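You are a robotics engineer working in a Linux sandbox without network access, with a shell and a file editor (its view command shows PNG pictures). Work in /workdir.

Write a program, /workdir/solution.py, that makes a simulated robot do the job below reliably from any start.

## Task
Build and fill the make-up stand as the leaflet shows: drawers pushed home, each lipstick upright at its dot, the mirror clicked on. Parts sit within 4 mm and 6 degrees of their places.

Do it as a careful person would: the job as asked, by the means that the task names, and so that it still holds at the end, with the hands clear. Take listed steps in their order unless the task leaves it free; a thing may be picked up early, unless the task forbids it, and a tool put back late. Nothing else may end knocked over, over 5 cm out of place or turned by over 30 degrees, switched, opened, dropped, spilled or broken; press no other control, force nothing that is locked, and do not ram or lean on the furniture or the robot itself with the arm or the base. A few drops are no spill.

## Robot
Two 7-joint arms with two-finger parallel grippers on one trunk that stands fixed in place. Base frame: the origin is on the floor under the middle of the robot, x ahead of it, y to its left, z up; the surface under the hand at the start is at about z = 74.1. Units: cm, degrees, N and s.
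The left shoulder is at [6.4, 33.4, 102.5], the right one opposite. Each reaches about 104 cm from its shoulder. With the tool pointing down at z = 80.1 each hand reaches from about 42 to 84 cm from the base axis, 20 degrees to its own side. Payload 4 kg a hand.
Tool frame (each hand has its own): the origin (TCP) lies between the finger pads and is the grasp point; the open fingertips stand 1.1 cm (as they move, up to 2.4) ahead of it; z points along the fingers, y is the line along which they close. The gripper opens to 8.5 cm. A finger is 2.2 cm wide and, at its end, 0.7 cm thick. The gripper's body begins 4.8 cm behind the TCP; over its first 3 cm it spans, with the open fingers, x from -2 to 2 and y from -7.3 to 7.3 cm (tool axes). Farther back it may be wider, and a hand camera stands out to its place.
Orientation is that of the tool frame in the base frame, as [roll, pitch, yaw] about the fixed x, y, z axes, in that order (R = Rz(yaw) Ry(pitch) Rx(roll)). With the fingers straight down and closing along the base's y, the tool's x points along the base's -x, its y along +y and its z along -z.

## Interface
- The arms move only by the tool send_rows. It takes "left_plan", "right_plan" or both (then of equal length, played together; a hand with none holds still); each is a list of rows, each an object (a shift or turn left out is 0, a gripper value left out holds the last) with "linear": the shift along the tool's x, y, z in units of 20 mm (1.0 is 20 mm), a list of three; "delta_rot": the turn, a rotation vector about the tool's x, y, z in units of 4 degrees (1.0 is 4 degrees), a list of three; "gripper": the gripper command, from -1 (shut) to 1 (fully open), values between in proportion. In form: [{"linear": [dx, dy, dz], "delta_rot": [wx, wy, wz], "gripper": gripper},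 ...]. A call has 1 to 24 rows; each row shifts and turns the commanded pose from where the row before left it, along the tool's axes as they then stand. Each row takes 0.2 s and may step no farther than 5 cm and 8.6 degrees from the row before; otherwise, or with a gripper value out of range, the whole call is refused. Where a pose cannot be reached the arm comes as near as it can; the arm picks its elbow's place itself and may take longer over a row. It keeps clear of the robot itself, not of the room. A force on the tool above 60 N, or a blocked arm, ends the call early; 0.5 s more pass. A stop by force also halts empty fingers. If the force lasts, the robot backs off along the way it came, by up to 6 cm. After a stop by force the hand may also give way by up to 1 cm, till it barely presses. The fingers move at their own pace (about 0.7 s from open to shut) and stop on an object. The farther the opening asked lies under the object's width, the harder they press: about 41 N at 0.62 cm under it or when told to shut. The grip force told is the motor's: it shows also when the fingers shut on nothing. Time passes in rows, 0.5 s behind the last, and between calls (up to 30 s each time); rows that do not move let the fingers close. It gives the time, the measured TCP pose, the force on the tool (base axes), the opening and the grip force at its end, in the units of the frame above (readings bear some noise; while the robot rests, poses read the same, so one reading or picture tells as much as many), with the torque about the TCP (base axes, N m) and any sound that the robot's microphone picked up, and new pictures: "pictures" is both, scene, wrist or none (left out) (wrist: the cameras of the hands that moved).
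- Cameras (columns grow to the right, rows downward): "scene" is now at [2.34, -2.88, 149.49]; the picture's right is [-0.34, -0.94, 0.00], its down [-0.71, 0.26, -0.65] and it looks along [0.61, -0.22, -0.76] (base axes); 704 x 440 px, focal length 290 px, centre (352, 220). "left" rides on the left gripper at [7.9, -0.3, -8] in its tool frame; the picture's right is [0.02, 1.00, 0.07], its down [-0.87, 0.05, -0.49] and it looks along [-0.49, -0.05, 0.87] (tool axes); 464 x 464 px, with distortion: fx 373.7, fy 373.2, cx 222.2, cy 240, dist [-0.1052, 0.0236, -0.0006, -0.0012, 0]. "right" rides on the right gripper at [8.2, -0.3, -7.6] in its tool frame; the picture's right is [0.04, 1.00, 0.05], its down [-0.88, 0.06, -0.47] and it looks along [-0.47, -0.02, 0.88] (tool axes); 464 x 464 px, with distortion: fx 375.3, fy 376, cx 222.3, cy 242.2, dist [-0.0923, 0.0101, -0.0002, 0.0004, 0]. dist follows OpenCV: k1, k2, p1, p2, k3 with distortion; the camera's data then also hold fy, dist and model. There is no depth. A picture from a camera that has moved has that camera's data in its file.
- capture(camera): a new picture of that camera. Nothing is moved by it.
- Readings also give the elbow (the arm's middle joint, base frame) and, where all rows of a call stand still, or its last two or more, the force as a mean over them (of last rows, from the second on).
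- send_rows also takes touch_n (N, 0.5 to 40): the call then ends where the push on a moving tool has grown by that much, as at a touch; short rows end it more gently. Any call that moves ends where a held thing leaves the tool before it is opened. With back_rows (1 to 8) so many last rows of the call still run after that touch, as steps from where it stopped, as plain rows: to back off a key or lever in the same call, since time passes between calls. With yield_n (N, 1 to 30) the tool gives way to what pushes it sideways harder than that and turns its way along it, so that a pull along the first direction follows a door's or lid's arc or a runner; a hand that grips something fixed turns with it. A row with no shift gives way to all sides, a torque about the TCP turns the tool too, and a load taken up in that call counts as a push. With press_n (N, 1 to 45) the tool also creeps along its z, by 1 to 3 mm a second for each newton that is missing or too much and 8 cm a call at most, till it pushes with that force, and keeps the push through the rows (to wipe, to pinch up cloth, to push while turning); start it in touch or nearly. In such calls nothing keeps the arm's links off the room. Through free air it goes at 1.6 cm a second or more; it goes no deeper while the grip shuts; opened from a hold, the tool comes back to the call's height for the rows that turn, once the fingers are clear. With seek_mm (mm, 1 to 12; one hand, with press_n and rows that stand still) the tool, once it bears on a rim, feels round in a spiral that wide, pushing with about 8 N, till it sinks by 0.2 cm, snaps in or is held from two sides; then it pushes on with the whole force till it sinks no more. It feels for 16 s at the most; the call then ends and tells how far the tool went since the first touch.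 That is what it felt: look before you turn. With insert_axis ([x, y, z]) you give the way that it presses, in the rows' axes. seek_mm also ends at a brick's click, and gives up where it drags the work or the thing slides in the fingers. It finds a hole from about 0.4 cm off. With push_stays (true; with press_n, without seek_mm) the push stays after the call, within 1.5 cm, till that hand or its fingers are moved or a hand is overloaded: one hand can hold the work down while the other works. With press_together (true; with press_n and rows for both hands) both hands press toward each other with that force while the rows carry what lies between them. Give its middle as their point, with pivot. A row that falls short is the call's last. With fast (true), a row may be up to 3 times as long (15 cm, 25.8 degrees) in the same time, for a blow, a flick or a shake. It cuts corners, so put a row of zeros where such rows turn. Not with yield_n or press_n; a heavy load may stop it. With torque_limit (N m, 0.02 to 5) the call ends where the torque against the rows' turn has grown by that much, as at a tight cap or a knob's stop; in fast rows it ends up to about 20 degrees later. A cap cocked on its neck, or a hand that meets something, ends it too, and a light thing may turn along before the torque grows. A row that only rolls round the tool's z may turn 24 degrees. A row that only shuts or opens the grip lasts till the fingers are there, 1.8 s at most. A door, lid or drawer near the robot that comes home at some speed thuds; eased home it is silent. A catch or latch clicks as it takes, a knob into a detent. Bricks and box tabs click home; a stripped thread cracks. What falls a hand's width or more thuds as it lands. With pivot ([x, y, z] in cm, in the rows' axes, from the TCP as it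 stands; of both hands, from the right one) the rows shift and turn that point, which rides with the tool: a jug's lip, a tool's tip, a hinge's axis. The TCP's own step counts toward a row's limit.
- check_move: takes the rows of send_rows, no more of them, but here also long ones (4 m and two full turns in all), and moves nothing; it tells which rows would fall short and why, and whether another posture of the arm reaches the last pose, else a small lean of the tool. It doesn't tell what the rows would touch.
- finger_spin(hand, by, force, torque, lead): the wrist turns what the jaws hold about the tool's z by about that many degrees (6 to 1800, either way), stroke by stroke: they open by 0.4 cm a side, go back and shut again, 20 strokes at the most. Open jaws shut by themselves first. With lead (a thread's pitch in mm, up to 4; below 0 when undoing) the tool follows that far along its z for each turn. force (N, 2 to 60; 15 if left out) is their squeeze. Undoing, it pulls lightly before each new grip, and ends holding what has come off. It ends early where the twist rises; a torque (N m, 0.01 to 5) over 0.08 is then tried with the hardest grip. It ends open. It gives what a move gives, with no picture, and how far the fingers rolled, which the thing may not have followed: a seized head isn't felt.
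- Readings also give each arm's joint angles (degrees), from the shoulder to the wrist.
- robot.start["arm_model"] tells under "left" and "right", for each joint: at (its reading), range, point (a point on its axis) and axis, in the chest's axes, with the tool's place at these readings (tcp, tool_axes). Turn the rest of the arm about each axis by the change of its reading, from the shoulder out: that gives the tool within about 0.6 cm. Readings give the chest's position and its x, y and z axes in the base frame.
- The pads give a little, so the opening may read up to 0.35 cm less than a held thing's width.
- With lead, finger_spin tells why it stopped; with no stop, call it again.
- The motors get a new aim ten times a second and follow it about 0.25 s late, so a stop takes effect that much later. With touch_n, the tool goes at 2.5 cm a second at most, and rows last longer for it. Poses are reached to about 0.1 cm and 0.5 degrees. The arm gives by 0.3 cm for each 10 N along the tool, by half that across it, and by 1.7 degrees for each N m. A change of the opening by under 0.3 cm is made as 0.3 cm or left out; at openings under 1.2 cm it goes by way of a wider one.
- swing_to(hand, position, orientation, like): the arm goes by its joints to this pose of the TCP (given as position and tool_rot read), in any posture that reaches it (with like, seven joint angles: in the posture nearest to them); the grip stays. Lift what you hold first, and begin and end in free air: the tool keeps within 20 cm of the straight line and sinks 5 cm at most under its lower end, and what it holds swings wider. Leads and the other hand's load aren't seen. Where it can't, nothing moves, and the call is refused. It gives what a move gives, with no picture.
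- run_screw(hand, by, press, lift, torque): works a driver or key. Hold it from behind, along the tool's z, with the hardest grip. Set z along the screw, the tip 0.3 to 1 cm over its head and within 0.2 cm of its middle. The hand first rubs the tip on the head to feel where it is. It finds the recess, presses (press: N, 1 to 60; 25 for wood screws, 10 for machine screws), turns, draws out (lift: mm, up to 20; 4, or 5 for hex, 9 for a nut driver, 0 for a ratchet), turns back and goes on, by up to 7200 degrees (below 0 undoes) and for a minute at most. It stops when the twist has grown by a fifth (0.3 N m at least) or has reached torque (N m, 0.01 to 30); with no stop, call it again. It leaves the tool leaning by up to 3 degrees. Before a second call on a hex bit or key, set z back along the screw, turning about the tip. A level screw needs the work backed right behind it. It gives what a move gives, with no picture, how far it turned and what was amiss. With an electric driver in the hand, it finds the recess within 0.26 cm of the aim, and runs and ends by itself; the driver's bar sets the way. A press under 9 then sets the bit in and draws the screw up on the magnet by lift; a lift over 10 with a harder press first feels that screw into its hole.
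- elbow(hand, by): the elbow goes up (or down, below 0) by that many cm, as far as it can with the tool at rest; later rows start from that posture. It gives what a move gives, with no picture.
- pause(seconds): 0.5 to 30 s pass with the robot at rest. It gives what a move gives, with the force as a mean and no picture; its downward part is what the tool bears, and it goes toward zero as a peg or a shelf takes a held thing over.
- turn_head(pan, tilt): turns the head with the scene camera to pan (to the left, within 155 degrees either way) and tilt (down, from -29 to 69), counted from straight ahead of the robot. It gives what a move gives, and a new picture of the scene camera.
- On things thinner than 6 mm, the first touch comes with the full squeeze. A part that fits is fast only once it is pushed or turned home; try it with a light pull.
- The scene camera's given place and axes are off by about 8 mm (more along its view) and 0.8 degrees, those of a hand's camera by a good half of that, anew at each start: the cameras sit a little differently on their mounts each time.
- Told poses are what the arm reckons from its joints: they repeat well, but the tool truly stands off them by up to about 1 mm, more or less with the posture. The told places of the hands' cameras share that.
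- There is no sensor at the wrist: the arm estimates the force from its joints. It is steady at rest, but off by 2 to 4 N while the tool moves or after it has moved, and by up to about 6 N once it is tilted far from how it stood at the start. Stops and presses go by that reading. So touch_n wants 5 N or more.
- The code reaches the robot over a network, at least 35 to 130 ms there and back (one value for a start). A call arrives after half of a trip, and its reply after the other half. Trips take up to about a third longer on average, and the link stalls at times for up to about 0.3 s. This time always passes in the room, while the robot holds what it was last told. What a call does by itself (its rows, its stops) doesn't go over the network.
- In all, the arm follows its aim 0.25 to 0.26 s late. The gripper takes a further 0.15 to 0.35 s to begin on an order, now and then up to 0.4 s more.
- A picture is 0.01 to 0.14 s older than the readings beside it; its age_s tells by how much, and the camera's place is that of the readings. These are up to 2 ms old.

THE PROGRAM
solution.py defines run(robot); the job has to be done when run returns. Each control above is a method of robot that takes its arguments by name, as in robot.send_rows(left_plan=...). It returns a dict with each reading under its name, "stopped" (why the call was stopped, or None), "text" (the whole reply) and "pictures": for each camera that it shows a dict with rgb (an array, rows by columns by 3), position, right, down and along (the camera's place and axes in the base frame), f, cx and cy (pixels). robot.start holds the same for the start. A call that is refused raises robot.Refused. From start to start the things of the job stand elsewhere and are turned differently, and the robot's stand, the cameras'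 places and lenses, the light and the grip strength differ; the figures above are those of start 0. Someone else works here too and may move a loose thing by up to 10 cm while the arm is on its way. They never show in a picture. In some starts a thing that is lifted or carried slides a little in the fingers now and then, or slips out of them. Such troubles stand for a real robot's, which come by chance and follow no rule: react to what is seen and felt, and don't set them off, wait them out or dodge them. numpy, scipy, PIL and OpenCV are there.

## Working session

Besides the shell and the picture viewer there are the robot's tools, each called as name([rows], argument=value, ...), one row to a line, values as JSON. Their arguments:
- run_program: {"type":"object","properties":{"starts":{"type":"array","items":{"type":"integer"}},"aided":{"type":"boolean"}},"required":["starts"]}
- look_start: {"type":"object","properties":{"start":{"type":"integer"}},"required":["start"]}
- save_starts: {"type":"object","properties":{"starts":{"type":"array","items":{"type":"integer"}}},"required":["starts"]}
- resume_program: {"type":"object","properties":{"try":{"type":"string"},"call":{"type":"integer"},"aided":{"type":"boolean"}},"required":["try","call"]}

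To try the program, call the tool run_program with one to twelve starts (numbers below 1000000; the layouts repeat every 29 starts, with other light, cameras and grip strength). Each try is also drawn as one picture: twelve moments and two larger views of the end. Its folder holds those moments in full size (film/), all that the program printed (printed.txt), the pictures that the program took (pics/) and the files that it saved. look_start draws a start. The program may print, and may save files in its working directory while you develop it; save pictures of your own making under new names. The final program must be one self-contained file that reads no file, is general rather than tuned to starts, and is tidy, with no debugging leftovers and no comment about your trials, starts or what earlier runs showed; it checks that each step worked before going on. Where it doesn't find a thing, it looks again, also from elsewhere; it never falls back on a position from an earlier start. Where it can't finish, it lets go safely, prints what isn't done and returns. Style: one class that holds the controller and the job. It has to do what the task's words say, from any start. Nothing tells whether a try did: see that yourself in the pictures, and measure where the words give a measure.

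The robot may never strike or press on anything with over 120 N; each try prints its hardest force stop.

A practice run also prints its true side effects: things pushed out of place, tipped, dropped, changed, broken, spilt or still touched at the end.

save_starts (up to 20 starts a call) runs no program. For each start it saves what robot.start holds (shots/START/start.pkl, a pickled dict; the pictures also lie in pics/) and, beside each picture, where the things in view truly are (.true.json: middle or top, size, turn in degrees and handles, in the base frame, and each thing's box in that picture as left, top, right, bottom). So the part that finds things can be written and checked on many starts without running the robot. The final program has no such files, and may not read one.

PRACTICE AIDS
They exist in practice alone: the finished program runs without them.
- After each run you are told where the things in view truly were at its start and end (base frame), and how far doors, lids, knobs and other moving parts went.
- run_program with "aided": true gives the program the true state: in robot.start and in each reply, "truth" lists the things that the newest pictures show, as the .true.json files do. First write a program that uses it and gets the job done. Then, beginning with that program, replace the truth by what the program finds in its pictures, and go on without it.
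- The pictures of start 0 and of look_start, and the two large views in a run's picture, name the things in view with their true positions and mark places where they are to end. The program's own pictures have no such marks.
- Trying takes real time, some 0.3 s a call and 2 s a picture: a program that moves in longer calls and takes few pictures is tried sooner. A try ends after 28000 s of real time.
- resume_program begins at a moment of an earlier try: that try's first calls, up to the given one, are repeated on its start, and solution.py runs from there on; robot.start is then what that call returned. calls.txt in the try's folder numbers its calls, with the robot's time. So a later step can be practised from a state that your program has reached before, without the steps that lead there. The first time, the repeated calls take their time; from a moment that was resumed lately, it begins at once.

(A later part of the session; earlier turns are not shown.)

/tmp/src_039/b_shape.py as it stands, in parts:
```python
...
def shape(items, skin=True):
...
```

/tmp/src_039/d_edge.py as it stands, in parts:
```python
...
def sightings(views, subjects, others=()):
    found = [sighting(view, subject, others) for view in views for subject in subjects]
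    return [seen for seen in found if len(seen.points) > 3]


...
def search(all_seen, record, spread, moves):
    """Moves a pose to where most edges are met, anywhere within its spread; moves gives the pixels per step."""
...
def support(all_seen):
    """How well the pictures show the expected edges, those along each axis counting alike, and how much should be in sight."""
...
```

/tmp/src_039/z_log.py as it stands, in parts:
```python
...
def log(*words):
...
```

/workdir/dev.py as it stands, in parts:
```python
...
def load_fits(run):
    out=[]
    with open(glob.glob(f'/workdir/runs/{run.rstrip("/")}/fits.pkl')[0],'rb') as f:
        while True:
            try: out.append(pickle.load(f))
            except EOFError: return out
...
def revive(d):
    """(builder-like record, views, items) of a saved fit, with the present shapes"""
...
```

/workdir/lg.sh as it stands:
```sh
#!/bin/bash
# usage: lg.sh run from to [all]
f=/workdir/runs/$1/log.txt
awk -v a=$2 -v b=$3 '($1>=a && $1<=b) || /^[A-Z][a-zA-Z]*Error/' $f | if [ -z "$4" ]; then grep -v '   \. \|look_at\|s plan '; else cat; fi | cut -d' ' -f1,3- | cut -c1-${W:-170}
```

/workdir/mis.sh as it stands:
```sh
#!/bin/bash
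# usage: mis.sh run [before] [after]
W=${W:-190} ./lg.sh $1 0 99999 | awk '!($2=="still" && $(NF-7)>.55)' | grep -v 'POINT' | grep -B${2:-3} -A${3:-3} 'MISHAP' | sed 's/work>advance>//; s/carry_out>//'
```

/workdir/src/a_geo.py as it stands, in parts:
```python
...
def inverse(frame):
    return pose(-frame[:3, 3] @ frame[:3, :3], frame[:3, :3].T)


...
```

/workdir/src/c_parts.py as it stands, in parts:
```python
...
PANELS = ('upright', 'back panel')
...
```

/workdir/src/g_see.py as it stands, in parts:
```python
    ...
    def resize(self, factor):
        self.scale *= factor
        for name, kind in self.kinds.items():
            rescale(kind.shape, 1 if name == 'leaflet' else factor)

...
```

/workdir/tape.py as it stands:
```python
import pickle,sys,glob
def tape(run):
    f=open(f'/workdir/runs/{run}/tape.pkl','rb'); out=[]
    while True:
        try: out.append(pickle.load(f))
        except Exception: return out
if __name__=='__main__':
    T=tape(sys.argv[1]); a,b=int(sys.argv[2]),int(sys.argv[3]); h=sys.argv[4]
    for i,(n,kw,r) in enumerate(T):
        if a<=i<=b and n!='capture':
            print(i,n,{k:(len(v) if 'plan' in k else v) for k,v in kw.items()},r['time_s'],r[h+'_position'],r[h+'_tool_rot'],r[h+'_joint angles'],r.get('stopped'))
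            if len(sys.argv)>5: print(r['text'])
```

```bash
cd /workdir && for r in 80 89; do W=170 ./mis.sh 040_start$r 3 0; done; for r in 37 40 41; do echo == $r;  W=200 ./mis.sh 040_start$r 3 0; done
```

```text
183 PLACED upright [0 0.04 -0.04 0.22 0.31 0.21]
183 CHOSEN upright left [0 0 5.2] 0 12.07 1.10 left [0 0 5.2] 0 0.11 3.20 meet None cost 12.18
188 measure upright 0.83 [0.35 -0.16 0.01 0 0.17 1.58]
194 MISHAP the fingers met something on their way to the upright fetch>grasp
90 measure upright 0.59 [0 0.07 0.04 0.48 0.15 0.5] base 0.80 [-0.05 0.24 0.02 0.03 0.04 1.09] [0.02 0 -0.04 -0.04 0.09 0]
92 CHOSEN upright left [0 4.6 5.2] 0 12.01 1.10 left [0 4.6 5.2] 0 1.53 3.20 meet None cost 13.54
96 measure upright 0.73 [-0.15 0.04 -0.02 -0.03 -0.02 0.03]
102 MISHAP the fingers met something on their way to the upright fetch>grasp
== 37
212 measure deck 0.66 [0 0 -0.01 0.18 -0.09 0.01] base 0.71 [0.03 0.02 -0.01 0 0.11 -0.09] [0.01 -0.02 -0.07 0.01 0.01 0.05]
215 short deck 0.05
217 measure deck 0.64 [0 0 0.01 -0.04 0.06 0.03] base 0.63 [-0.06 -0.02 0.01 0 -0.01 0.07] [0.02 -0.01 -0.04 0.02 -0.04 0.05]
217 MISHAP the upright may have left its slot insert>sight>measure_at_stand
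== 40
324 measure deck 0.70 [0 0 0 0.02 0 0] base 0.65 [-0.03 0.02 -0.02 0 0.03 0.32] [0.01 -0.02 -0.02 -0.01 -0.04 -0.04]
327 short deck 0.03
331 measure deck 0.71 [-0.04 0.01 0.03 -0.05 0.43 -0.28] base 0.52 [0.24 0.14 -0.01 0 -0.02 3.07] [0.08 -0.02 0.01 0.04 -0.12 0.01]
331 MISHAP the upright may have left its slot insert>sight>measure_at_stand
--
885 PLACED powder brush [0.01 -0.05 0.09 0.35 0 0]
885 CHOSEN powder brush right [0 0 6] -40 5.59 3.50 right [0 0 6] -40 5.16 3.50 meet None cost 10.75
890 measure powder brush 0.29 [-0.2 -0.04 0 0.01 -0.03 0]
890 MISHAP the powder brush is not where it was approach
== 41
120 travel fault left 8.79 ease 10.78 [80 68 0 95 132 75 -166] 1 37 over 0.00 [47.45 -36.54 85.08 -149.6 -85.6 -64.7] [44 44 108 180 0 0]
121 TANGLED left [76.4 72.5 6.2 80.2 134 62.1 -162.9] [44 44 108 180 0 0]
144 travel fault left 30 [47.45 -36.54 85.08 -149.6 -85.6 -64.7] [44 44 108 180 0 0]
144 MISHAP there is no free way for the left arm drag>park>travel>cross>plan_travel
--
295 CHOSEN upright left [0 2 5.2] -10 1.02 3.20 left [0 2 5.2] -10 1.44 3.20 meet None cost 2.46
299 measure upright 0.79 [0.08 -0.23 0.01 0.07 0.06 2.01]
315 measure upright 0.68 [0.02 0.05 0.16 -0.31 0.02 0.08] base 0.70 [-0.01 -0.02 -0.01 -0.07 0.05 -0.01] [-0.01 0.01 -0.03 0.18 0.01 0.01]
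315 MISHAP the upright may have left its slot insert>sight>measure_at_stand
--
908 press [0.04 0.03 0.11 0.03 -0.25 0.22] [-0.3, -1.9, 8.4] snap
913 measure mirror 0.74 [-0.06 0.13 0.02 -2.14 -0.76 0.16] deck 0.82 [-0.02 0.03 0.02 0.05 0.02 0.05] [-0.1 0.01 -0.02 -0.03 -0.15 -0.01]
913 PLACED mirror [-0.14 0.35 0.11 -1.96 -1 0.36]
913 MISHAP the mirror does not sit right carry_out
```

```bash
cd /workdir && grep -h FINAL runs/0{39,40}*/log.txt | rev | cut -c1-28 | rev; W=200 ./lg.sh 040_start80 183 195 all;  W=200 ./lg.sh 040_start80 195 260 | grep -v still | head; echo; W=200 ./lg.sh 040_start89 92 103 all; W=200 ./lg.sh 040_start89 103 190 | grep -v still | head -8; echo;  W=200 ./lg.sh 040_start40 314 332 all
```

```text
183 measure upright 0.70 [0.01 0.02 0.06 0.1 -0.03 -0.06] base 0.84 [0 -0.01 -0.04 -0.04 -0.01 -0.02] [-0.01 -0.03 -0.06 0.05 -0.01 -0.05]
183 PLACED upright [0 0.04 -0.04 0.22 0.31 0.21]
183 POINT 3
183 plan upright left [0 0 5.2] 0 12.07 1.10 left [0 0 5.2] 0 0.11 3.20 meet None cost 12.18
183 CHOSEN upright left [0 0 5.2] 0 12.07 1.10 left [0 0 5.2] 0 0.11 3.20 meet None cost 12.18
184    . l 2 [49.74 -15.73 87.66] err [0.13 0 -0.02] 0.39 F [0.3 2.3 -1.9] open 1.08  
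186    . l 9 [65.58 13.24 87.74] err [0.18 0.1 0.03] 0.26 F [1.2 0.6 -3.4] open 1.08  
187    . l 7 [66.68 33.87 87.44] err [0.08 0.06 -0.03] 0.13 F [-0.7 2.4 -2.3] open 1.08  
188 measure upright 0.83 [0.35 -0.16 0.01 0 0.17 1.58]
189    . l 6 [66.92 34.26 84.65] err [0.1 0.08 -0.03] 0.36 F [-0.1 1.3 -1.5] open 1.08  
190    . l 2 [66.91 34.21 84.72] err [0.15 0.08 0.02] 0.24 F [0.2 1.3 -2.1] open 1.08  
191    . l 2 [66.85 34.24 84.7] err [0.15 0.13 0.03] 0.29 F [0.8 1.5 -1.9] open 1.08  
192    . l 2 [66.83 34.15 84.65] err [0.15 0.09 0] 0.32 F [2.1 1.4 -1.3] open 1.08  
193    . l 4 [66.85 34.19 82.16] err [0.16 0.09 1.68] 0.62 F [-0.1 0.9 1.2] open 1.08 {'touch_n': 9} stopped in row 3 (left hand): touch; the commanded pose now lies on the row's line, as far along as
194    . l 4 [66.74 34.19 87.49] err [-0.08 0.02 0.01] 0.41 F [-0.4 2.5 -2.5] open 1.08  
194 MISHAP the fingers met something on their way to the upright work>advance>carry_out>fetch>grasp
194 POINT mishap
233 measure base 0.75 [0.09 0.04 0.01 0.03 -0.05 0.08] [-0.01 -0.05 -0.05 0.04 0 -0.01] [-0.04 -0.01 0.02 -0.05 -0.09 -0.03] [0.03 -0.04 -0.04 -0.04 0.05 -0.02]
233 POINT 3
233 CHOSEN upright left [0 -4.6 6.2] -20 34.12 1.10 left [0 -4.6 6.2] -20 2.50 3.20 meet None cost 36.62
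239 measure upright 0.82 [-0.01 -0.01 0.01 -0.03 0.1 0.21]
251 ELBOW left [19 60 -42 61 20 83 124] [36 53 0 62 -13 81 146]
254 measure upright 0.71 [-0.03 -0.06 0.02 0.11 0.29 -0.01] base 0.80 [-0.05 0.03 -0.02 0.01 0.05 -0.01] [-0.01 -0.06 -0.02 0 0.07 -0.04]
259 short upright 0.04

92    . l 7 [62.42 30.37 85.83] err [-0.14 0.05 0.08] 0.10 F [0.6 -0.6 0.6] open 3.04  
92 POINT 2
92 plan upright left [0 4.6 5.2] 0 12.51 1.10 left [0 4.6 5.2] 0 1.53 3.20 meet None cost 14.04
92 plan upright left [0 4.6 5.2] 0 12.01 1.10 left [0 4.6 5.2] 0 1.53 3.20 meet None cost 13.54
92 plan upright None
92 plan upright None
92 CHOSEN upright left [0 4.6 5.2] 0 12.01 1.10 left [0 4.6 5.2] 0 1.53 3.20 meet None cost 13.54
93    . l 2 [62.42 30.37 85.8] err [-0.14 0.05 0.05] 0.10 F [0.8 -0.7 0.4] open 1.15  
95    . l 9 [60.01 56.59 88.07] err [-0.09 0.1 0.07] 0.29 F [2.2 -0.7 1.6] open 1.15  
96 measure upright 0.73 [-0.15 0.04 -0.02 -0.03 -0.02 0.03]
97    . l 6 [60.05 56.38 85.25] err [-0.13 0.04 0.07] 0.29 F [1.2 -0.3 -0.4] open 1.12  
98    . l 2 [60.13 56.42 85.22] err [-0.14 0.1 0.09] 0.44 F [2.3 0.6 -1.1] open 1.12  
99    . l 2 [60.25 56.38 85.13] err [-0.06 0.12 0.03] 0.16 F [2.3 -0.6 0.5] open 1.15  
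100    . l 2 [60.16 56.38 85.19] err [-0.1 0.14 0.06] 0.20 F [1.9 -1 1.2] open 1.15  
101    . l 4 [60.23 56.24 82.09] err [-0.03 0.01 1.16] 0.51 F [0 -0.2 3.2] open 1.15 {'touch_n': 9} stopped in row 4 (left hand): touch; the commanded pose now lies on the row's line, as far along as 
102    . l 4 [60.15 56.37 87.93] err [-0.03 0.02 -0.05] 0.26 F [0.7 -0.1 1.4] open 1.15  
102 MISHAP the fingers met something on their way to the upright work>advance>carry_out>fetch>grasp
102 POINT mishap
139 measure base 0.80 [0.06 0 -0.09 -0.01 0 -0.06] [0.03 0.06 -0.11 -0.02 0.08 0.03] [0.03 0.06 -0.12 -0.03 0.08 0.03] [0 0.01 0.01 0.07 0.04 -0.04]
146 measure upright 0.33 [-0.14 0 -0.01 -0.03 -0.12 0.38] [0 -0.01 0 0.02 0 0]
152 likeliest upright 0.61 1 [66.71 60.04 74.37]
152 REFOUND upright [66.71 60.04 74.37 -0.1 0.1 136.4]
152 POINT 2
152 CHOSEN upright left [0 4.6 6.2] 0 7.98 1.50 left [0 4.6 6.2] 0 4.10 3.20 meet None cost 12.08
157 measure upright 0.75 [0 -0.03 -0.01 0.05 0.02 0.17]
170 measure upright 0.70 [-0.01 0.02 0 0.11 0.24 0.09] base 0.85 [-0.06 -0.03 0 -0.01 0.01 0.05] [0.04 -0.04 -0.06 0.11 0.09 0.01]

314 measure deck 0.69 [0.01 0.16 -0.36 3.79 0.17 0.11] base 0.68 [0.05 0.07 -0.04 0.02 0.03 0.06] [-0.02 -0.01 0.01 0.01 -0.04 -0.02]
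315    . r 8 [50.94 4.25 86.77] err [0.07 0.06 -0.11] 0.13 F [2.3 -1.2 0.1] open 2.28  
316    . r 2 [50.85 4.26 86.83] err [0.04 0.1 -0.12] 0.21 F [2.8 -1.1 -0.6] open 2.28  
317    . r 2 [50.9 4.19 86.83] err [0.08 0.08 -0.16] 0.23 F [2.7 -0.3 -1] open 2.28  
318    . r 7 [50.95 4.23 86.29] err [0.13 0.12 0.42] 1.98 F [0.4 -1.2 6.3] open 2.28 {'touch_n': 14} 
319    . r 2 [51.44 4.05 85.99] err [0.62 -0.06 0.12] 1.46 F [-1.1 0.8 5.3] open 2.28 {'press_n': 12, 'seek_mm': 4, 'insert_axis': [-0.25854919634410495, -0.002762503466909974, 0.965994141620131]} 
319 short deck 0.29
320 look_at left 24.88
321 measure deck 0.70 [-0.01 0.05 -0.27 1.44 0.39 0] base 0.71 [-0.03 -0.3 -0.01 0.01 -0.01 0.32] [0.01 -0.04 -0.01 0.01 -0.08 -0.04]
322    . r 8 [51.51 3.99 90.67] err [0.07 -0.06 -0.42] 0.61 F [-0.6 -3.2 -2.6] open 2.28  
323 look_at left 21.37
324 measure deck 0.70 [0 0 0 0.02 0 0] base 0.65 [-0.03 0.02 -0.02 0 0.03 0.32] [0.01 -0.02 -0.02 -0.01 -0.04 -0.04]
325    . r 7 [51.16 4.24 86.92] err [0.03 -0.01 -0.07] 0.30 F [1.4 -1 0.1] open 2.28  
326    . r 7 [51.19 4.26 86.24] err [0.06 0.01 0.37] 1.41 F [-3.1 -2.2 7] open 2.28 {'touch_n': 14} 
327    . r 2 [50.8 4.27 85.97] err [-0.33 0.02 0.1] 3.57 F [2.8 -2.2 8.8] open 2.28 {'press_n': 12, 'seek_mm': 4, 'insert_axis': [-0.25854919634410495, -0.002762503466909974, 0.965994141620131]} 
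327 short deck 0.03
328 look_at left 25.42
330    . l 7 [50.43 27.68 96.76] err [-0.15 0 0.04] 0.12 F [2.6 -0.4 0] open 8.53  
331 measure deck 0.71 [-0.04 0.01 0.03 -0.05 0.43 -0.28] base 0.52 [0.24 0.14 -0.01 0 -0.02 3.07] [0.08 -0.02 0.01 0.04 -0.12 0.01]
331 MISHAP the upright may have left its slot work>advance>carry_out>insert>sight>measure_at_stand
331 POINT mishapbash: rev: command not found
bash: rev: command not found
```

```bash
cd /workdir && python - <<'E'
import cv2,numpy as np
ims=[cv2.imread(f) for f in ['runs/040_start80/fit_0188_upright.jpg','runs/040_start89/fit_0096_upright.jpg']]
a=np.hstack(ims); b=cv2.imread('runs/040_start40/fit_0331_deck.jpg'); a=np.vstack([a,b]); s=1400/max(a.shape[:2]); cv2.imwrite('v/a.jpg',cv2.resize(a,None,fx=s,fy=s,interpolation=cv2.INTER_AREA))
E
```

```text
(no output)
```

View /workdir/v/a.jpg

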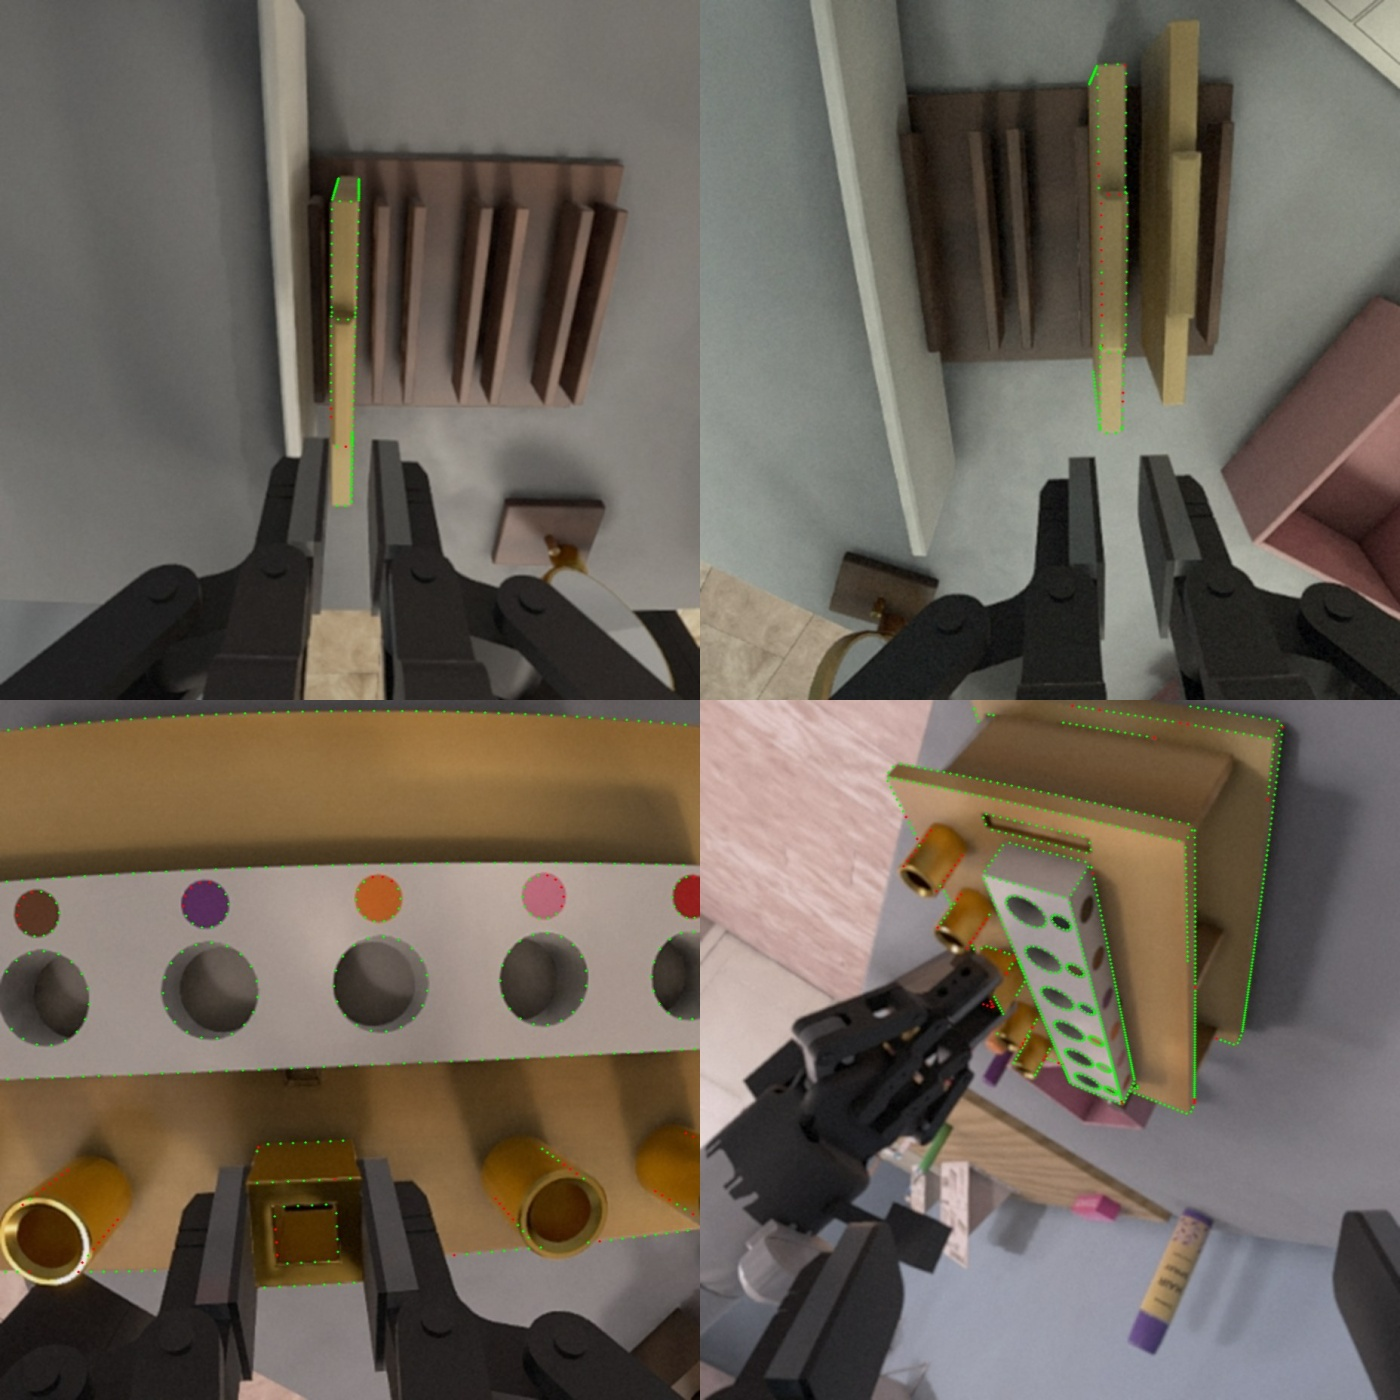

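```bash
cd /workdir && grep -h FINAL runs/0{39,40}*/log.txt | awk '{print $(NF-5),$(NF-4),$(NF-3),$(NF-2),$(NF-1),$NF}' | tr '\n' '|'; python - <<'E'
import glob,re,collections
S=collections.defaultdict(list)
for f in sorted(glob.glob('runs/0[34]*/log.txt')):
    L=open(f).read().split('\n')
    for i,l in enumerate(L):
        m=re.search(r'CHOSEN (upright|back panel) (\w+) \[([^\]]*)\] (\S+) \S+ (\S+)',l)
        if m:
            res=None;fm=''
            for k in L[i+1:i+40]:
                if 'CHOSEN' in k: break
                if "'touch_n': 9" in k: res='stopped' in k; fm=re.search(r'err \[[^\]]*\] \S+ F \[[^\]]*\]',k)[0]; break
            if res is not None and float(m[5])<1.7:
                S[m[1],m[5],m[3].split()[2]].append(res)
                if res: print(f[5:16],l[:70],fm)
for k in sorted(S): print(k,sum(S[k]),len(S[k]))
E
```

```text
post 0.09 1 mirr 0.07 2|post 0.07 1 mirr 0.14 2|post 0.06 1 mirr 0.04 2|post 0.02 1 mirr 0.06 1|post 0.09 1 mirr 0.07 1|post 0.05 2 mirr 0.04 0|post 0.09 0 mirr 0.05 3|post 0.14 2 mirr 0.11 2|post 0.06 1 mirr 0.08 2|post 0.15 1 mirr 0.08 1|post 0.14 1 mirr 0.14 0|post 0.10 1 mirr 0.07 2|post 0.03 1 mirr 0.05 0|post 0.07 0 mirr 0.07 0|post 0.07 2 mirr 0.18 1|037_start22 151 333s CHOSEN upright left [0 0 5.2] 0 12.75 1.10 left [0 0 5.2] 0 0 err [0.02 -0.09 1.85] 0.76 F [-0.2 0.7 1.4]
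038_start35 270 489s CHOSEN upright left [0 0 6.95] -10 15.79 1.50 left [0 0 6.95] err [-0.51 1.8 1.22] 1.11 F [-0.4 1.9 -0.6]
038_start53 138 284s CHOSEN upright left [0 -4.6 5.2] 0 8.81 1.40 left [0 -4.6 5.2 err [0.06 0.02 1.73] 0.30 F [1.1 -1.1 1.9]
039_start60 430 691s CHOSEN upright left [0 4.6 5.2] 0 12.69 1.10 left [0 4.6 5.2] err [0.06 -0.14 1.18] 0.39 F [0.8 1.6 0.9]
040_start80 183 479s CHOSEN upright left [0 0 5.2] 0 12.07 1.10 left [0 0 5.2] 0 0 err [0.16 0.09 1.68] 0.62 F [-0.1 0.9 1.2]
040_start89 92 297s CHOSEN upright left [0 4.6 5.2] 0 12.01 1.10 left [0 4.6 5.2]  err [-0.03 0.01 1.16] 0.51 F [0 -0.2 3.2]
('upright', '1.10', '5.2') 4 12
('upright', '1.10', '6.2') 0 1
('upright', '1.40', '5.2') 1 4
('upright', '1.50', '5.2') 0 11
('upright', '1.50', '6.2') 0 3
('upright', '1.50', '6.95') 1 1
('upright', '1.50', '7.7') 0 1
```

```bash
cd /workdir && cat dev.py | head -90; cat src/z_log.py | sed -n 1,90p
```

```text
import glob,pickle,time,sys
for _f in sorted(glob.glob('/workdir/src/[a-e]_*.py')): exec(compile(open(_f).read(),_f,'exec'))
open('/tmp/cls.py','w').write(''.join(open(f).read() for f in sorted(glob.glob('/workdir/src/[f-m]_*.py'))))
for _f in ('/tmp/cls.py','/workdir/src/z_log.py'): exec(compile(open(_f).read(),_f,'exec'))
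def wire(im,view,body,F,k=1,col=(0,255,255)):
    C=camera_of(view)
    for P in apply(F,body.corners):
        if apply(inverse(C),P)[:,2].min()>1: cv2.polylines(im,[cv2.convexHull((project(view,C,P)*k).astype(np.int32))],True,col,1,cv2.LINE_AA)
def sheet(ims,cols,f='/workdir/v/a.jpg'):
    ims=list(ims)
    while len(ims)%cols: ims.append(0*ims[0])
    cv2.imwrite(f,np.vstack([np.hstack(ims[i:i+cols]) for i in range(0,len(ims),cols)]),[1,92])
def ray(v,u):
    K=np.array([[v.focal[0],0,v.centre[0]],[0,v.focal[1],v.centre[1]],[0,0,1]])
    x=cv2.undistortPoints(np.array([[u]],float),K,np.array(v.lens,float))[0,0];C=camera_of(v);return C[:3,3],unit(C[:3,:3]@np.r_[x,1])
def plan_map(p,extra=()):
    im=cv2.cvtColor(np.uint8(p.table*110),8)
    def put(P,col):
        c=np.clip(np.rint((P[:,:2]-GRID_ORIGIN)/CELL).astype(int),0,np.array(GRID_CELLS)-1); im[c[:,0],c[:,1]]=col
    put(p.holders,(0,0,255))
    for t in p.things: put(apply(p.where(t),t.shape.skin),{'post':(0,255,0),'mirror':(255,0,255)}.get(t.name,(0,255,255)))
    for P,col in extra: put(P,col)
    return im[::-1,::-1].copy()
from tape import tape
class Replay:
    """plays back a recorded run; raises EOFError where the calls differ"""
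    class Refused(Exception): pass
    def __init__(self,run):
        self.T=tape(run); self.i=0; self.start=self.dec(self.T[0][2])
    def dec(self,r): return dict(r,pictures={k:dict(p,rgb=cv2.imdecode(p['rgb'],1)) for k,p in r['pictures'].items()})
    def __getattr__(self,name):
        def call(**kw):
            self.i+=1; LOG.calls=self.i
            if self.i>=len(self.T) or self.T[self.i][0]!=name: raise EOFError((self.i,name))
            return self.dec(self.T[self.i][2])
        return call
def tape_views(p,run,upto=9999):
    """all views of a run, made for builder p"""
    R=Replay(run); out=[]; keep=p.state,p.robot; p.robot=R
    for i,(n,kw,r) in enumerate(R.T[:upto+1]):
        if n=='capture': R.i=i-1; v=p.picture(kw['camera']); v.call=i; out.append(v)
        else: p.state=r
    p.state,p.robot=keep; return out
def world(run):
    R=Replay(run); p=StandBuilder(R); p.__dict__.update(pickle.load(open(glob.glob(f'/workdir/runs/{run}*/world.pkl')[0],'rb'))); return p
def old_world(i):
    import vt
    D=vt.survey(i,'010' if i in (9,25) else '011'); p=StandBuilder(Record(start=D[0])); p.__dict__.update(pickle.load(open(f'/workdir/w/{i}.pkl','rb'))); V=[]
    for s in D[1:]:
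        p.state=s; p.robot.capture=lambda camera: p.state; V+=[p.picture(h) for h in SIDES]
    return p,V
def crops(p,V,t,centre=None,half=None,n=8,size=200,draw=True):
    """zoomed crops of a thing in the views that show it"""
    c=apply(placed(t,V[0]),t.shape.centre if centre is None else centre); half=half or t.shape.radius*1.1; out=[]
    for v in sorted(V,key=lambda v:norm(v.told[:3,3]-c)):
        if t.hand: c=apply(placed(t,v),t.shape.centre if centre is None else centre)
        C=camera_of(v,t)
        if inside(v,project(v,C,c)) and visible(v,c[None],[])[0] or t.hand:
            u=project(v,C,c); r=half*v.focal[0]/norm(C[:3,3]-c); k=size/2/r
            M=np.array([[k,0,size/2-k*u[0]],[0,k,size/2-k*u[1]]]); im=cv2.warpAffine(np.uint8(255*(v.rgb[:,:,::-1]/255)**.8),M,(size,size),flags=cv2.INTER_CUBIC)
            for s in sightings([v],[t],p.things) if draw else ():
                match(s,1.)
                for q,o,w in zip(s.pixels,s.offsets,s.strength): cv2.circle(im,tuple(np.rint((M@np.r_[q,1])*8).astype(int).tolist()),8,(0,255,0) if abs(o)<1.2 and w>.4 else (0,0,255),-1,cv2.LINE_AA,3)
            out.append(im)
    return (out+[np.zeros((size,size,3),np.uint8)]*n)[:n]
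def offline(i,run):
    p=StandBuilder(Replay(run)); p.__dict__.update(pickle.load(open(f'/workdir/w/{i}.pkl','rb'))); return p,tape_views(p,run,60)
def ready(f):
    """a builder from a saved world, with the present kinds, as after the survey"""
    d=pickle.load(open(f,'rb')); p=StandBuilder.__new__(StandBuilder); p.__dict__.update(d); s=p.scale; p.kinds=all_kinds(); p.scale=1.; p.resize(s)
    p.things=[t for t in p.things if t]
    for t in p.things: t.shape=p.kinds[t.name].shape
    p.holders=p.holders[KDTree([item.pose[:2, 3] for item in p.things if p.kinds[item.name].stance[2, 3]]).query(p.holders[:,:2])[0] < 6]
    p.stand=[]; p.pushes=[]; p.awkward=[]; p.way=p.plan=None; p.lost=[]; p.heard=''; p.dots_read=False
    for t in p.things: t.stays=False; t.place=None
    if 'margins' not in d:
        patch=cv2.fillConvexPoly(0*p.table,cv2.convexHull(np.int32(cells_of(p.obstacles(p.loose('leaflet')))).T[:,::-1].copy()),1); p.margins=CELL*cv2.distanceTransform(patch|p.table&cv2.dilate(patch,np.ones((70,70))),cv2.DIST_L2,3)
    p.size_grips(); p.stand=[p.base]; p.places=[]; p.lay_out_places(); p.settled=False; return p
def draw_plan(p,way=(),k=3.2):
    im=np.zeros((int(75*k),int(150*k),3),np.uint8); px=lambda P:np.int32(np.c_[(80-P[:,1])*k,(105-P[:,0])*k])
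    for u in px(GRID_ORIGIN+CELL*np.argwhere(p.margins>0)): cv2.circle(im,tuple(u.tolist()),1,(60,60,60),-1)
    for t,P in p.floor_plan():
        for u in px(P): cv2.circle(im,tuple(u.tolist()),1,(0,0,255) if not t else (255,150,255) if p.movable(t) else (0,200,200),-1)
    for F,col in zip([p.base.pose]+list(way[-1:]),((255,255,255),(0,255,0))):
        for A in (FOOTPRINT,FORECOURT): cv2.polylines(im,[px(apply(F,np.array([(A[0,i],A[1,j],0) for i,j in ((0,0),(0,1),(1,1),(1,0))])*p.scale))],True,col,2 if A is FOOTPRINT else 1)
    for h in SIDES: cv2.circle(im,tuple(px(shoulder(h)[None])[0].tolist()),int(70*k),(255,120,0))
    return im
def load_fits(run):
    out=[]
    with open(glob.glob(f'/workdir/runs/{run.rstrip("/")}/fits.pkl')[0],'rb') as f:


# ---------------------------------------------------------------- development only
import pickle, time, os, traceback
np.set_printoptions(precision=2, suppress=True, linewidth=200)
LOG = Record(file=None, t0=time.time(), calls=0, shots=0, talk=False)


def log(*words):
    def text(w):
        if isinstance(w, (float, np.floating)): return f'{w:.2f}'
        if isinstance(w, np.ndarray) and w.shape == (4, 4): return text(np.r_[w[:3, 3], Rotation.from_matrix(w[:3, :3]).as_euler('xyz', degrees=True).round(1)])
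        if isinstance(w, np.ndarray): return '[' + ' '.join(f'{x:g}' for x in (w.ravel().round(2) + 0.)) + ']'
        return str(w)
    print(f'{LOG.calls} {time.time() - LOG.t0:.0f}s', *map(text, words), file=LOG.file, flush=True)


def log_play(self, paths, opening, options):
    if LOG.file:
        for h in paths:
            t = self.tool(h)
            log('   .', h[0], len(paths[h]), t[:3, 3], 'err', t[:3, 3] - self.aims[h][:3, 3], apart(t, self.aims[h])[1], 'F', np.array(self.state[h + '_wrist_force']),
                'open', self.opening(h), options or '', (self.state['stopped'] or '').replace('; the commanded pose is now the measured one', '').replace('the force on the tool changed by as much as was asked', 'touch'), *[l for l in self.state['text'].split('\n') if 'sound' in l or 'heard' in l or 'click' in l or 'thud' in l])


def log_survey(self, views):
    if LOG.file:
        pickle.dump({k: v for k, v in self.__dict__.items() if k not in ('robot', 'troubles')}, open('world.pkl', 'wb'))


def log_plan(plan, part, tag='plan'):
    if LOG.file or LOG.talk:
        log(tag, part.name, *([w for h in (plan.take, plan.put) for w in (h.hand, h.grip.point, h.grip.lean, h.cost, h.opening)] + ['meet', plan.meeting and plan.meeting.offered, 'cost', plan.cost] if plan else [None]))


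def log_point(self, *words):
    if LOG.file:
        pickle.dump({k: v for k, v in self.__dict__.items() if k not in ('robot', 'troubles')}, open(f'state_{LOG.calls}.pkl', 'wb')); log('POINT', *words)


def log_drop(self, part):
    wanted = eval(open('/workdir/drops.txt').read()).get(os.getcwd().split('_start')[-1], {})
    key = part.name.split()[-1] if 'lipstick' in part.name else part.name.split()[0]
    if key in wanted and key not in self.__dict__.setdefault('dropped', []) and part.place:
        self.dropped.append(key); hand = part.hand; rise, side, tilt = wanted[key]
        way = unit((self.base.pose[:3, 3] - self.aims[hand][:3, 3]) * [1, 1, 0])
        self.move(hand, shift(z=rise) @ self.aims[hand], pose(side * way + rise * Z) @ self.aims[hand] @ turn(X, tilt))
        self.set_opening(hand, self.opening(hand) + 1.5); self.set_opening(hand, 0); log('DROPPED', part.name, self.where(part))


def overlay(view, all_seen, k=2):
    im = cv2.resize((255 * (view.rgb[:, :, ::-1] / 255) ** .8).astype(np.uint8), None, fx=k, fy=k, interpolation=cv2.INTER_CUBIC)
    for s in all_seen:
        if s.view is view:
            match(s, 1.)
            for p, o, w in zip(s.pixels, s.offsets, s.strength):
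                cv2.circle(im, tuple(np.rint(((p + .5) * k - .5) * 8).astype(int).tolist()), 9, (0, 255, 0) if abs(o) < 1.2 and w > .4 else (0, 0, 255), -1, cv2.LINE_AA, 3)
    return im


def log_fit(self, tag, views, items):
    if LOG.file and views:
        os.makedirs('fits', exist_ok=True)
        seen = sightings(views, items, self.things)
        cv2.imwrite(f'fit_{LOG.calls:04d}_{tag}.jpg', np.hstack([overlay(v, seen) for v in views]), [1, 88])
        light = [Record(**{**v.__dict__, 'smooth': None, 'tones': None, 'rgb': cv2.imencode('.png', v.rgb)[1], 'hands': [(h.hand, 2 * abs(h.shape.points[:, 1]).min()) for h in v.hands]}) for v in views]
        every = self.things + excluding(items, self.things)
        with open('fits.pkl', 'ab') as f:
            pickle.dump(dict(call=LOG.calls, tag=tag, views=light, scale=self.scale, height=self.height, items=[[t is i for t in every].index(True) for i in items],
                             things=[(t.name, t.pose, t.hand, t.sunk) for t in every]), f)


class Recorder:
    def __init__(self, robot):
        self.robot, self.start, self.Refused = robot, robot.start, robot.Refused
        self.file = open('tape.pkl', 'wb'); self.keep('start', {}, robot.start)

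    def keep(self, name, kw, reply):
        reply = dict(reply, pictures={k: dict(p, rgb=cv2.imencode('.png', p['rgb'])[1]) for k, p in (reply.get('pictures') or {}).items()})
        pickle.dump((name, kw, reply), self.file); self.file.flush()

    def __getattr__(self, name):
        def call(**kw):
            reply = getattr(self.robot, name)(**kw); LOG.calls += 1; self.keep(name, kw, reply)
            return reply
        return call
```

```bash
cd /workdir && sed -n 90,125p dev.py; cat > t_alarm.py <<'E'
from dev import *
import sys
for run in sys.argv[1:]:
    out=[]
    for F in load_fits(run):
        names=[F['things'][i][0] for i in F['items']]
        if names[-1]!='base' or len(names)<2: continue
        p,V,items=revive(F,run)[:3]
        base=items[-1]; r=[]
        for t in p.things:
            if t.name in PANELS and not t.hand and not any(t is i for i in items):
                d=(inverse(base.pose)@t.pose)[:3,3]
                if abs(d[0])<12.5 and abs(d[1])<7 and .3<d[2]<.9: s,a=support(sightings(V,[t],p.things)); r.append(f'{t.name[0]}{s:.2f}/{a:.0f}' if s<.47 and a>15 else '')
        if any(r): out.append(f"{F['call']}{names[0][:2]} "+' '.join(filter(None,r)))
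    print(run,' | '.join(out))
E
python t_alarm.py 040_start37 2>&1 | tail -5
```

```text
    with open(glob.glob(f'/workdir/runs/{run.rstrip("/")}/fits.pkl')[0],'rb') as f:
        while True:
            try: out.append(pickle.load(f))
            except EOFError: return out
_K={}
def revive(d):
    """(builder-like record, views, items) of a saved fit, with the present shapes"""
    if d['scale'] not in _K:
        _K[d['scale']]=all_kinds()
        for n,k in _K[d['scale']].items(): rescale(k.shape,1 if n=='leaflet' else d['scale'])
    p=StandBuilder.__new__(StandBuilder); p.kinds=_K[d['scale']]; p.scale=d['scale']; p.height=d['height']; p.things=[]
    for n,F,h,s in d['things']: t=thing(n,p.kinds[n].shape,F,h); t.sunk=s; p.things.append(t)
    V=[]
    for v in d['views']:
        v=Record(**vars(v)); v.rgb=cv2.imdecode(v.rgb,1); v.smooth=cv2.GaussianBlur(v.rgb.astype(np.float32),(0,0),.7); v.hands=[thing('hand',hand_shape(round(o,2)),pose(),h) for h,o in v.hands]; V.append(v)
    return p,V,[p.things[i] for i in d['items']]
def fit_at(run,call): return revive([d for d in load_fits(run) if d['call']==call][0])
Traceback (most recent call last):
  File "/workdir/t_alarm.py", line 8, in <module>
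    p,V,items=revive(F,run)[:3]
              ~~~~~~^^^^^^^
TypeError: revive() takes 1 positional argument but 2 were given
```

```bash
cd /workdir && sed -i 's/revive(F,run)\[:3\]/revive(F)/' t_alarm.py && python t_alarm.py $(cd runs; ls -d 039* 040*) 2>&1 | cut -c1-330; python - <<'E'
import cv2,numpy as np
ims=[cv2.imread(f) for f in ['runs/040_start41/fit_0315_upright.jpg','runs/040_start37/fit_0217_deck.jpg','runs/039_start50/fit_0302_deck.jpg']]
a=np.vstack(ims); s=1400/max(a.shape[:2]); cv2.imwrite('v/a.jpg',cv2.resize(a,None,fx=s,fy=s,interpolation=cv2.INTER_AREA))
E
```

```text
039_start30 
039_start33 239up u0.39/81 | 336de b0.46/42 | 369de u0.33/29
039_start34 387de u0.39/22 | 391de u0.25/21
039_start38 308ba u0.46/126
039_start50 128up u0.46/44 | 134up u0.45/48 | 291de u0.41/37 | 298de u0.45/27 u0.46/22 u0.28/28 | 302de u0.46/21
Traceback (most recent call last):
  File "/workdir/t_alarm.py", line 5, in <module>
    for F in load_fits(run):
             ~~~~~~~~~^^^^^
  File "/workdir/dev.py", line 90, in load_fits
    with open(glob.glob(f'/workdir/runs/{run.rstrip("/")}/fits.pkl')[0],'rb') as f:
              ~~~~~~~~~~~~~~~~~~~~~~~~~~~~~~~~~~~~~~~~~~~~~~~~~~~~~~^^^
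IndexError: list index out of range
```

View /workdir/v/a.jpg

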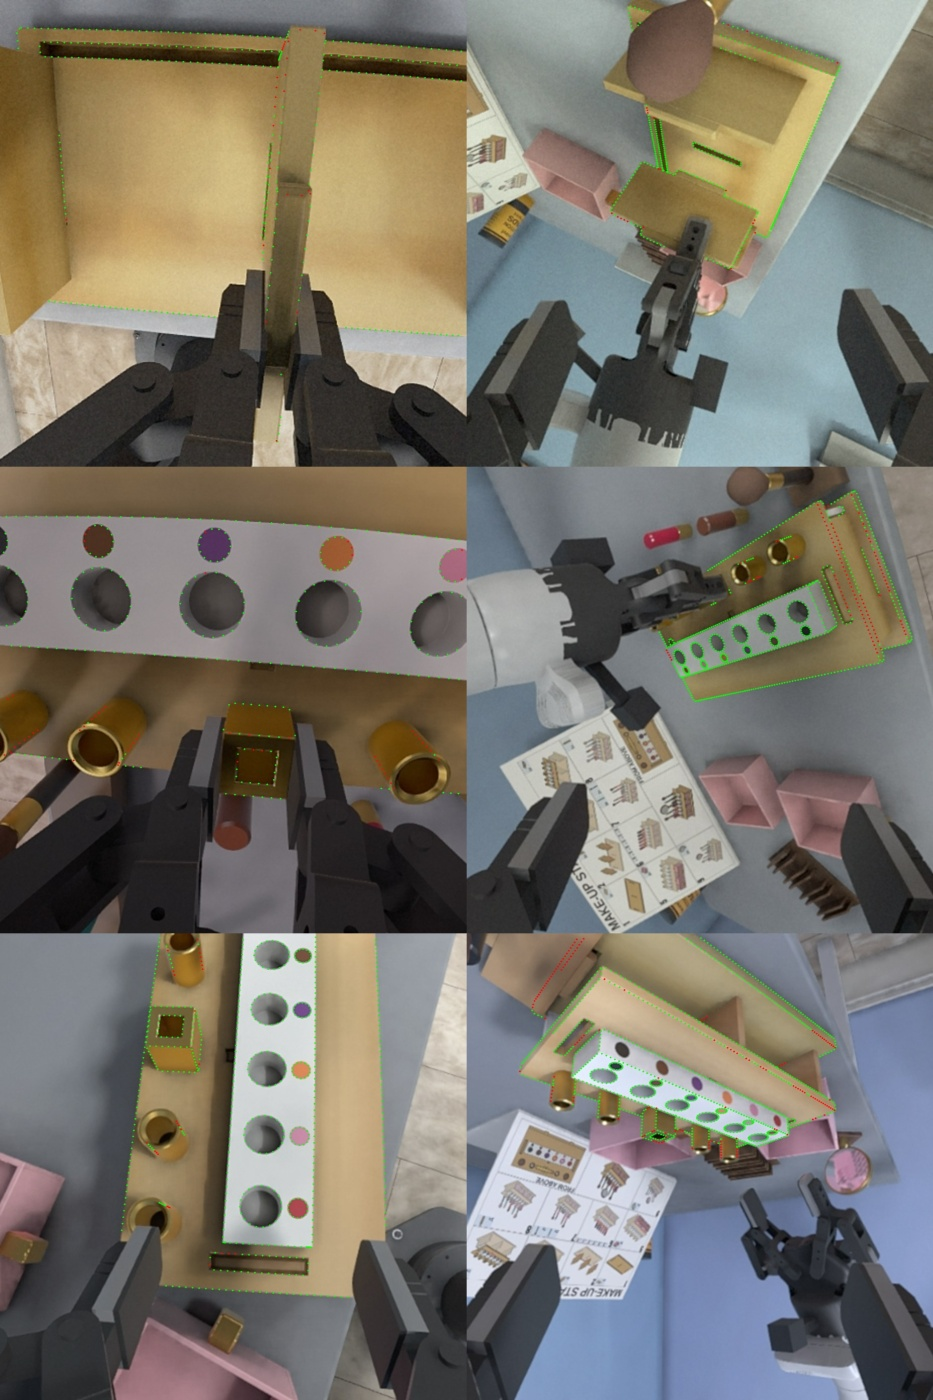

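```bash
cd /workdir && sed -i "s|r.append(f'{t.name\[0\]}{s:.2f}/{a:.0f}' if s<.47 and a>15 else '')|r.append(f'{t.name[0]}{s:.2f}>{fit(t,V,[.05,.05,.05,1,1,.5],p.things).support:.2f}/{a:.0f}' if s<.47 and a>15 else '')|" t_alarm.py && python t_alarm.py $(cd runs; ls -d 039* 040* | grep -v start51) 2>&1 | cut -c1-330; python - <<'E'
import cv2,numpy as np
ims=[cv2.imread(f) for f in ['runs/039_start50/fit_0291_deck.jpg','runs/039_start50/fit_0298_deck.jpg']]
a=np.vstack(ims); s=1100/max(a.shape[:2]); cv2.imwrite('v/a.jpg',cv2.resize(a,None,fx=s,fy=s,interpolation=cv2.INTER_AREA))
E
```

```text
039_start30 
039_start33 239up u0.39>0.74/81 | 336de b0.46>0.80/42 | 369de u0.33>0.48/29
039_start34 387de u0.39>0.57/22 | 391de u0.25>0.63/21
039_start38 308ba u0.46>0.49/126
039_start50 128up u0.46>0.49/44 | 134up u0.45>0.52/48 | 291de u0.41>0.53/37 | 298de u0.45>0.59/27 u0.46>0.65/22 u0.28>0.21/28 | 302de u0.46>0.65/21
039_start60 
039_start68 142up u0.45>0.55/23
040_start36 195up u0.46>0.65/75 | 473de u0.45>0.53/24 | 475de u0.45>0.54/27
040_start37 217de u0.34>0.46/26 | 265de u0.30>0.36/26
040_start40 331de b0.38>0.41/18 u0.22>0.47/52 | 436up b0.46>0.62/49 | 443up b0.44>0.69/30 | 447up b0.44>0.68/102 | 499de u0.43>0.55/44 | 503de u0.47>0.55/44
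040_start41 315up u0.28>0.51/89
040_start63 157up u0.45>0.60/31 | 220de u0.46>0.67/22 b0.19>0.67/21 u0.44>0.46/88 | 232de u0.41>0.45/45
040_start79 162up u0.42>0.46/18
040_start80 
040_start89 273de u0.44>0.48/16
```

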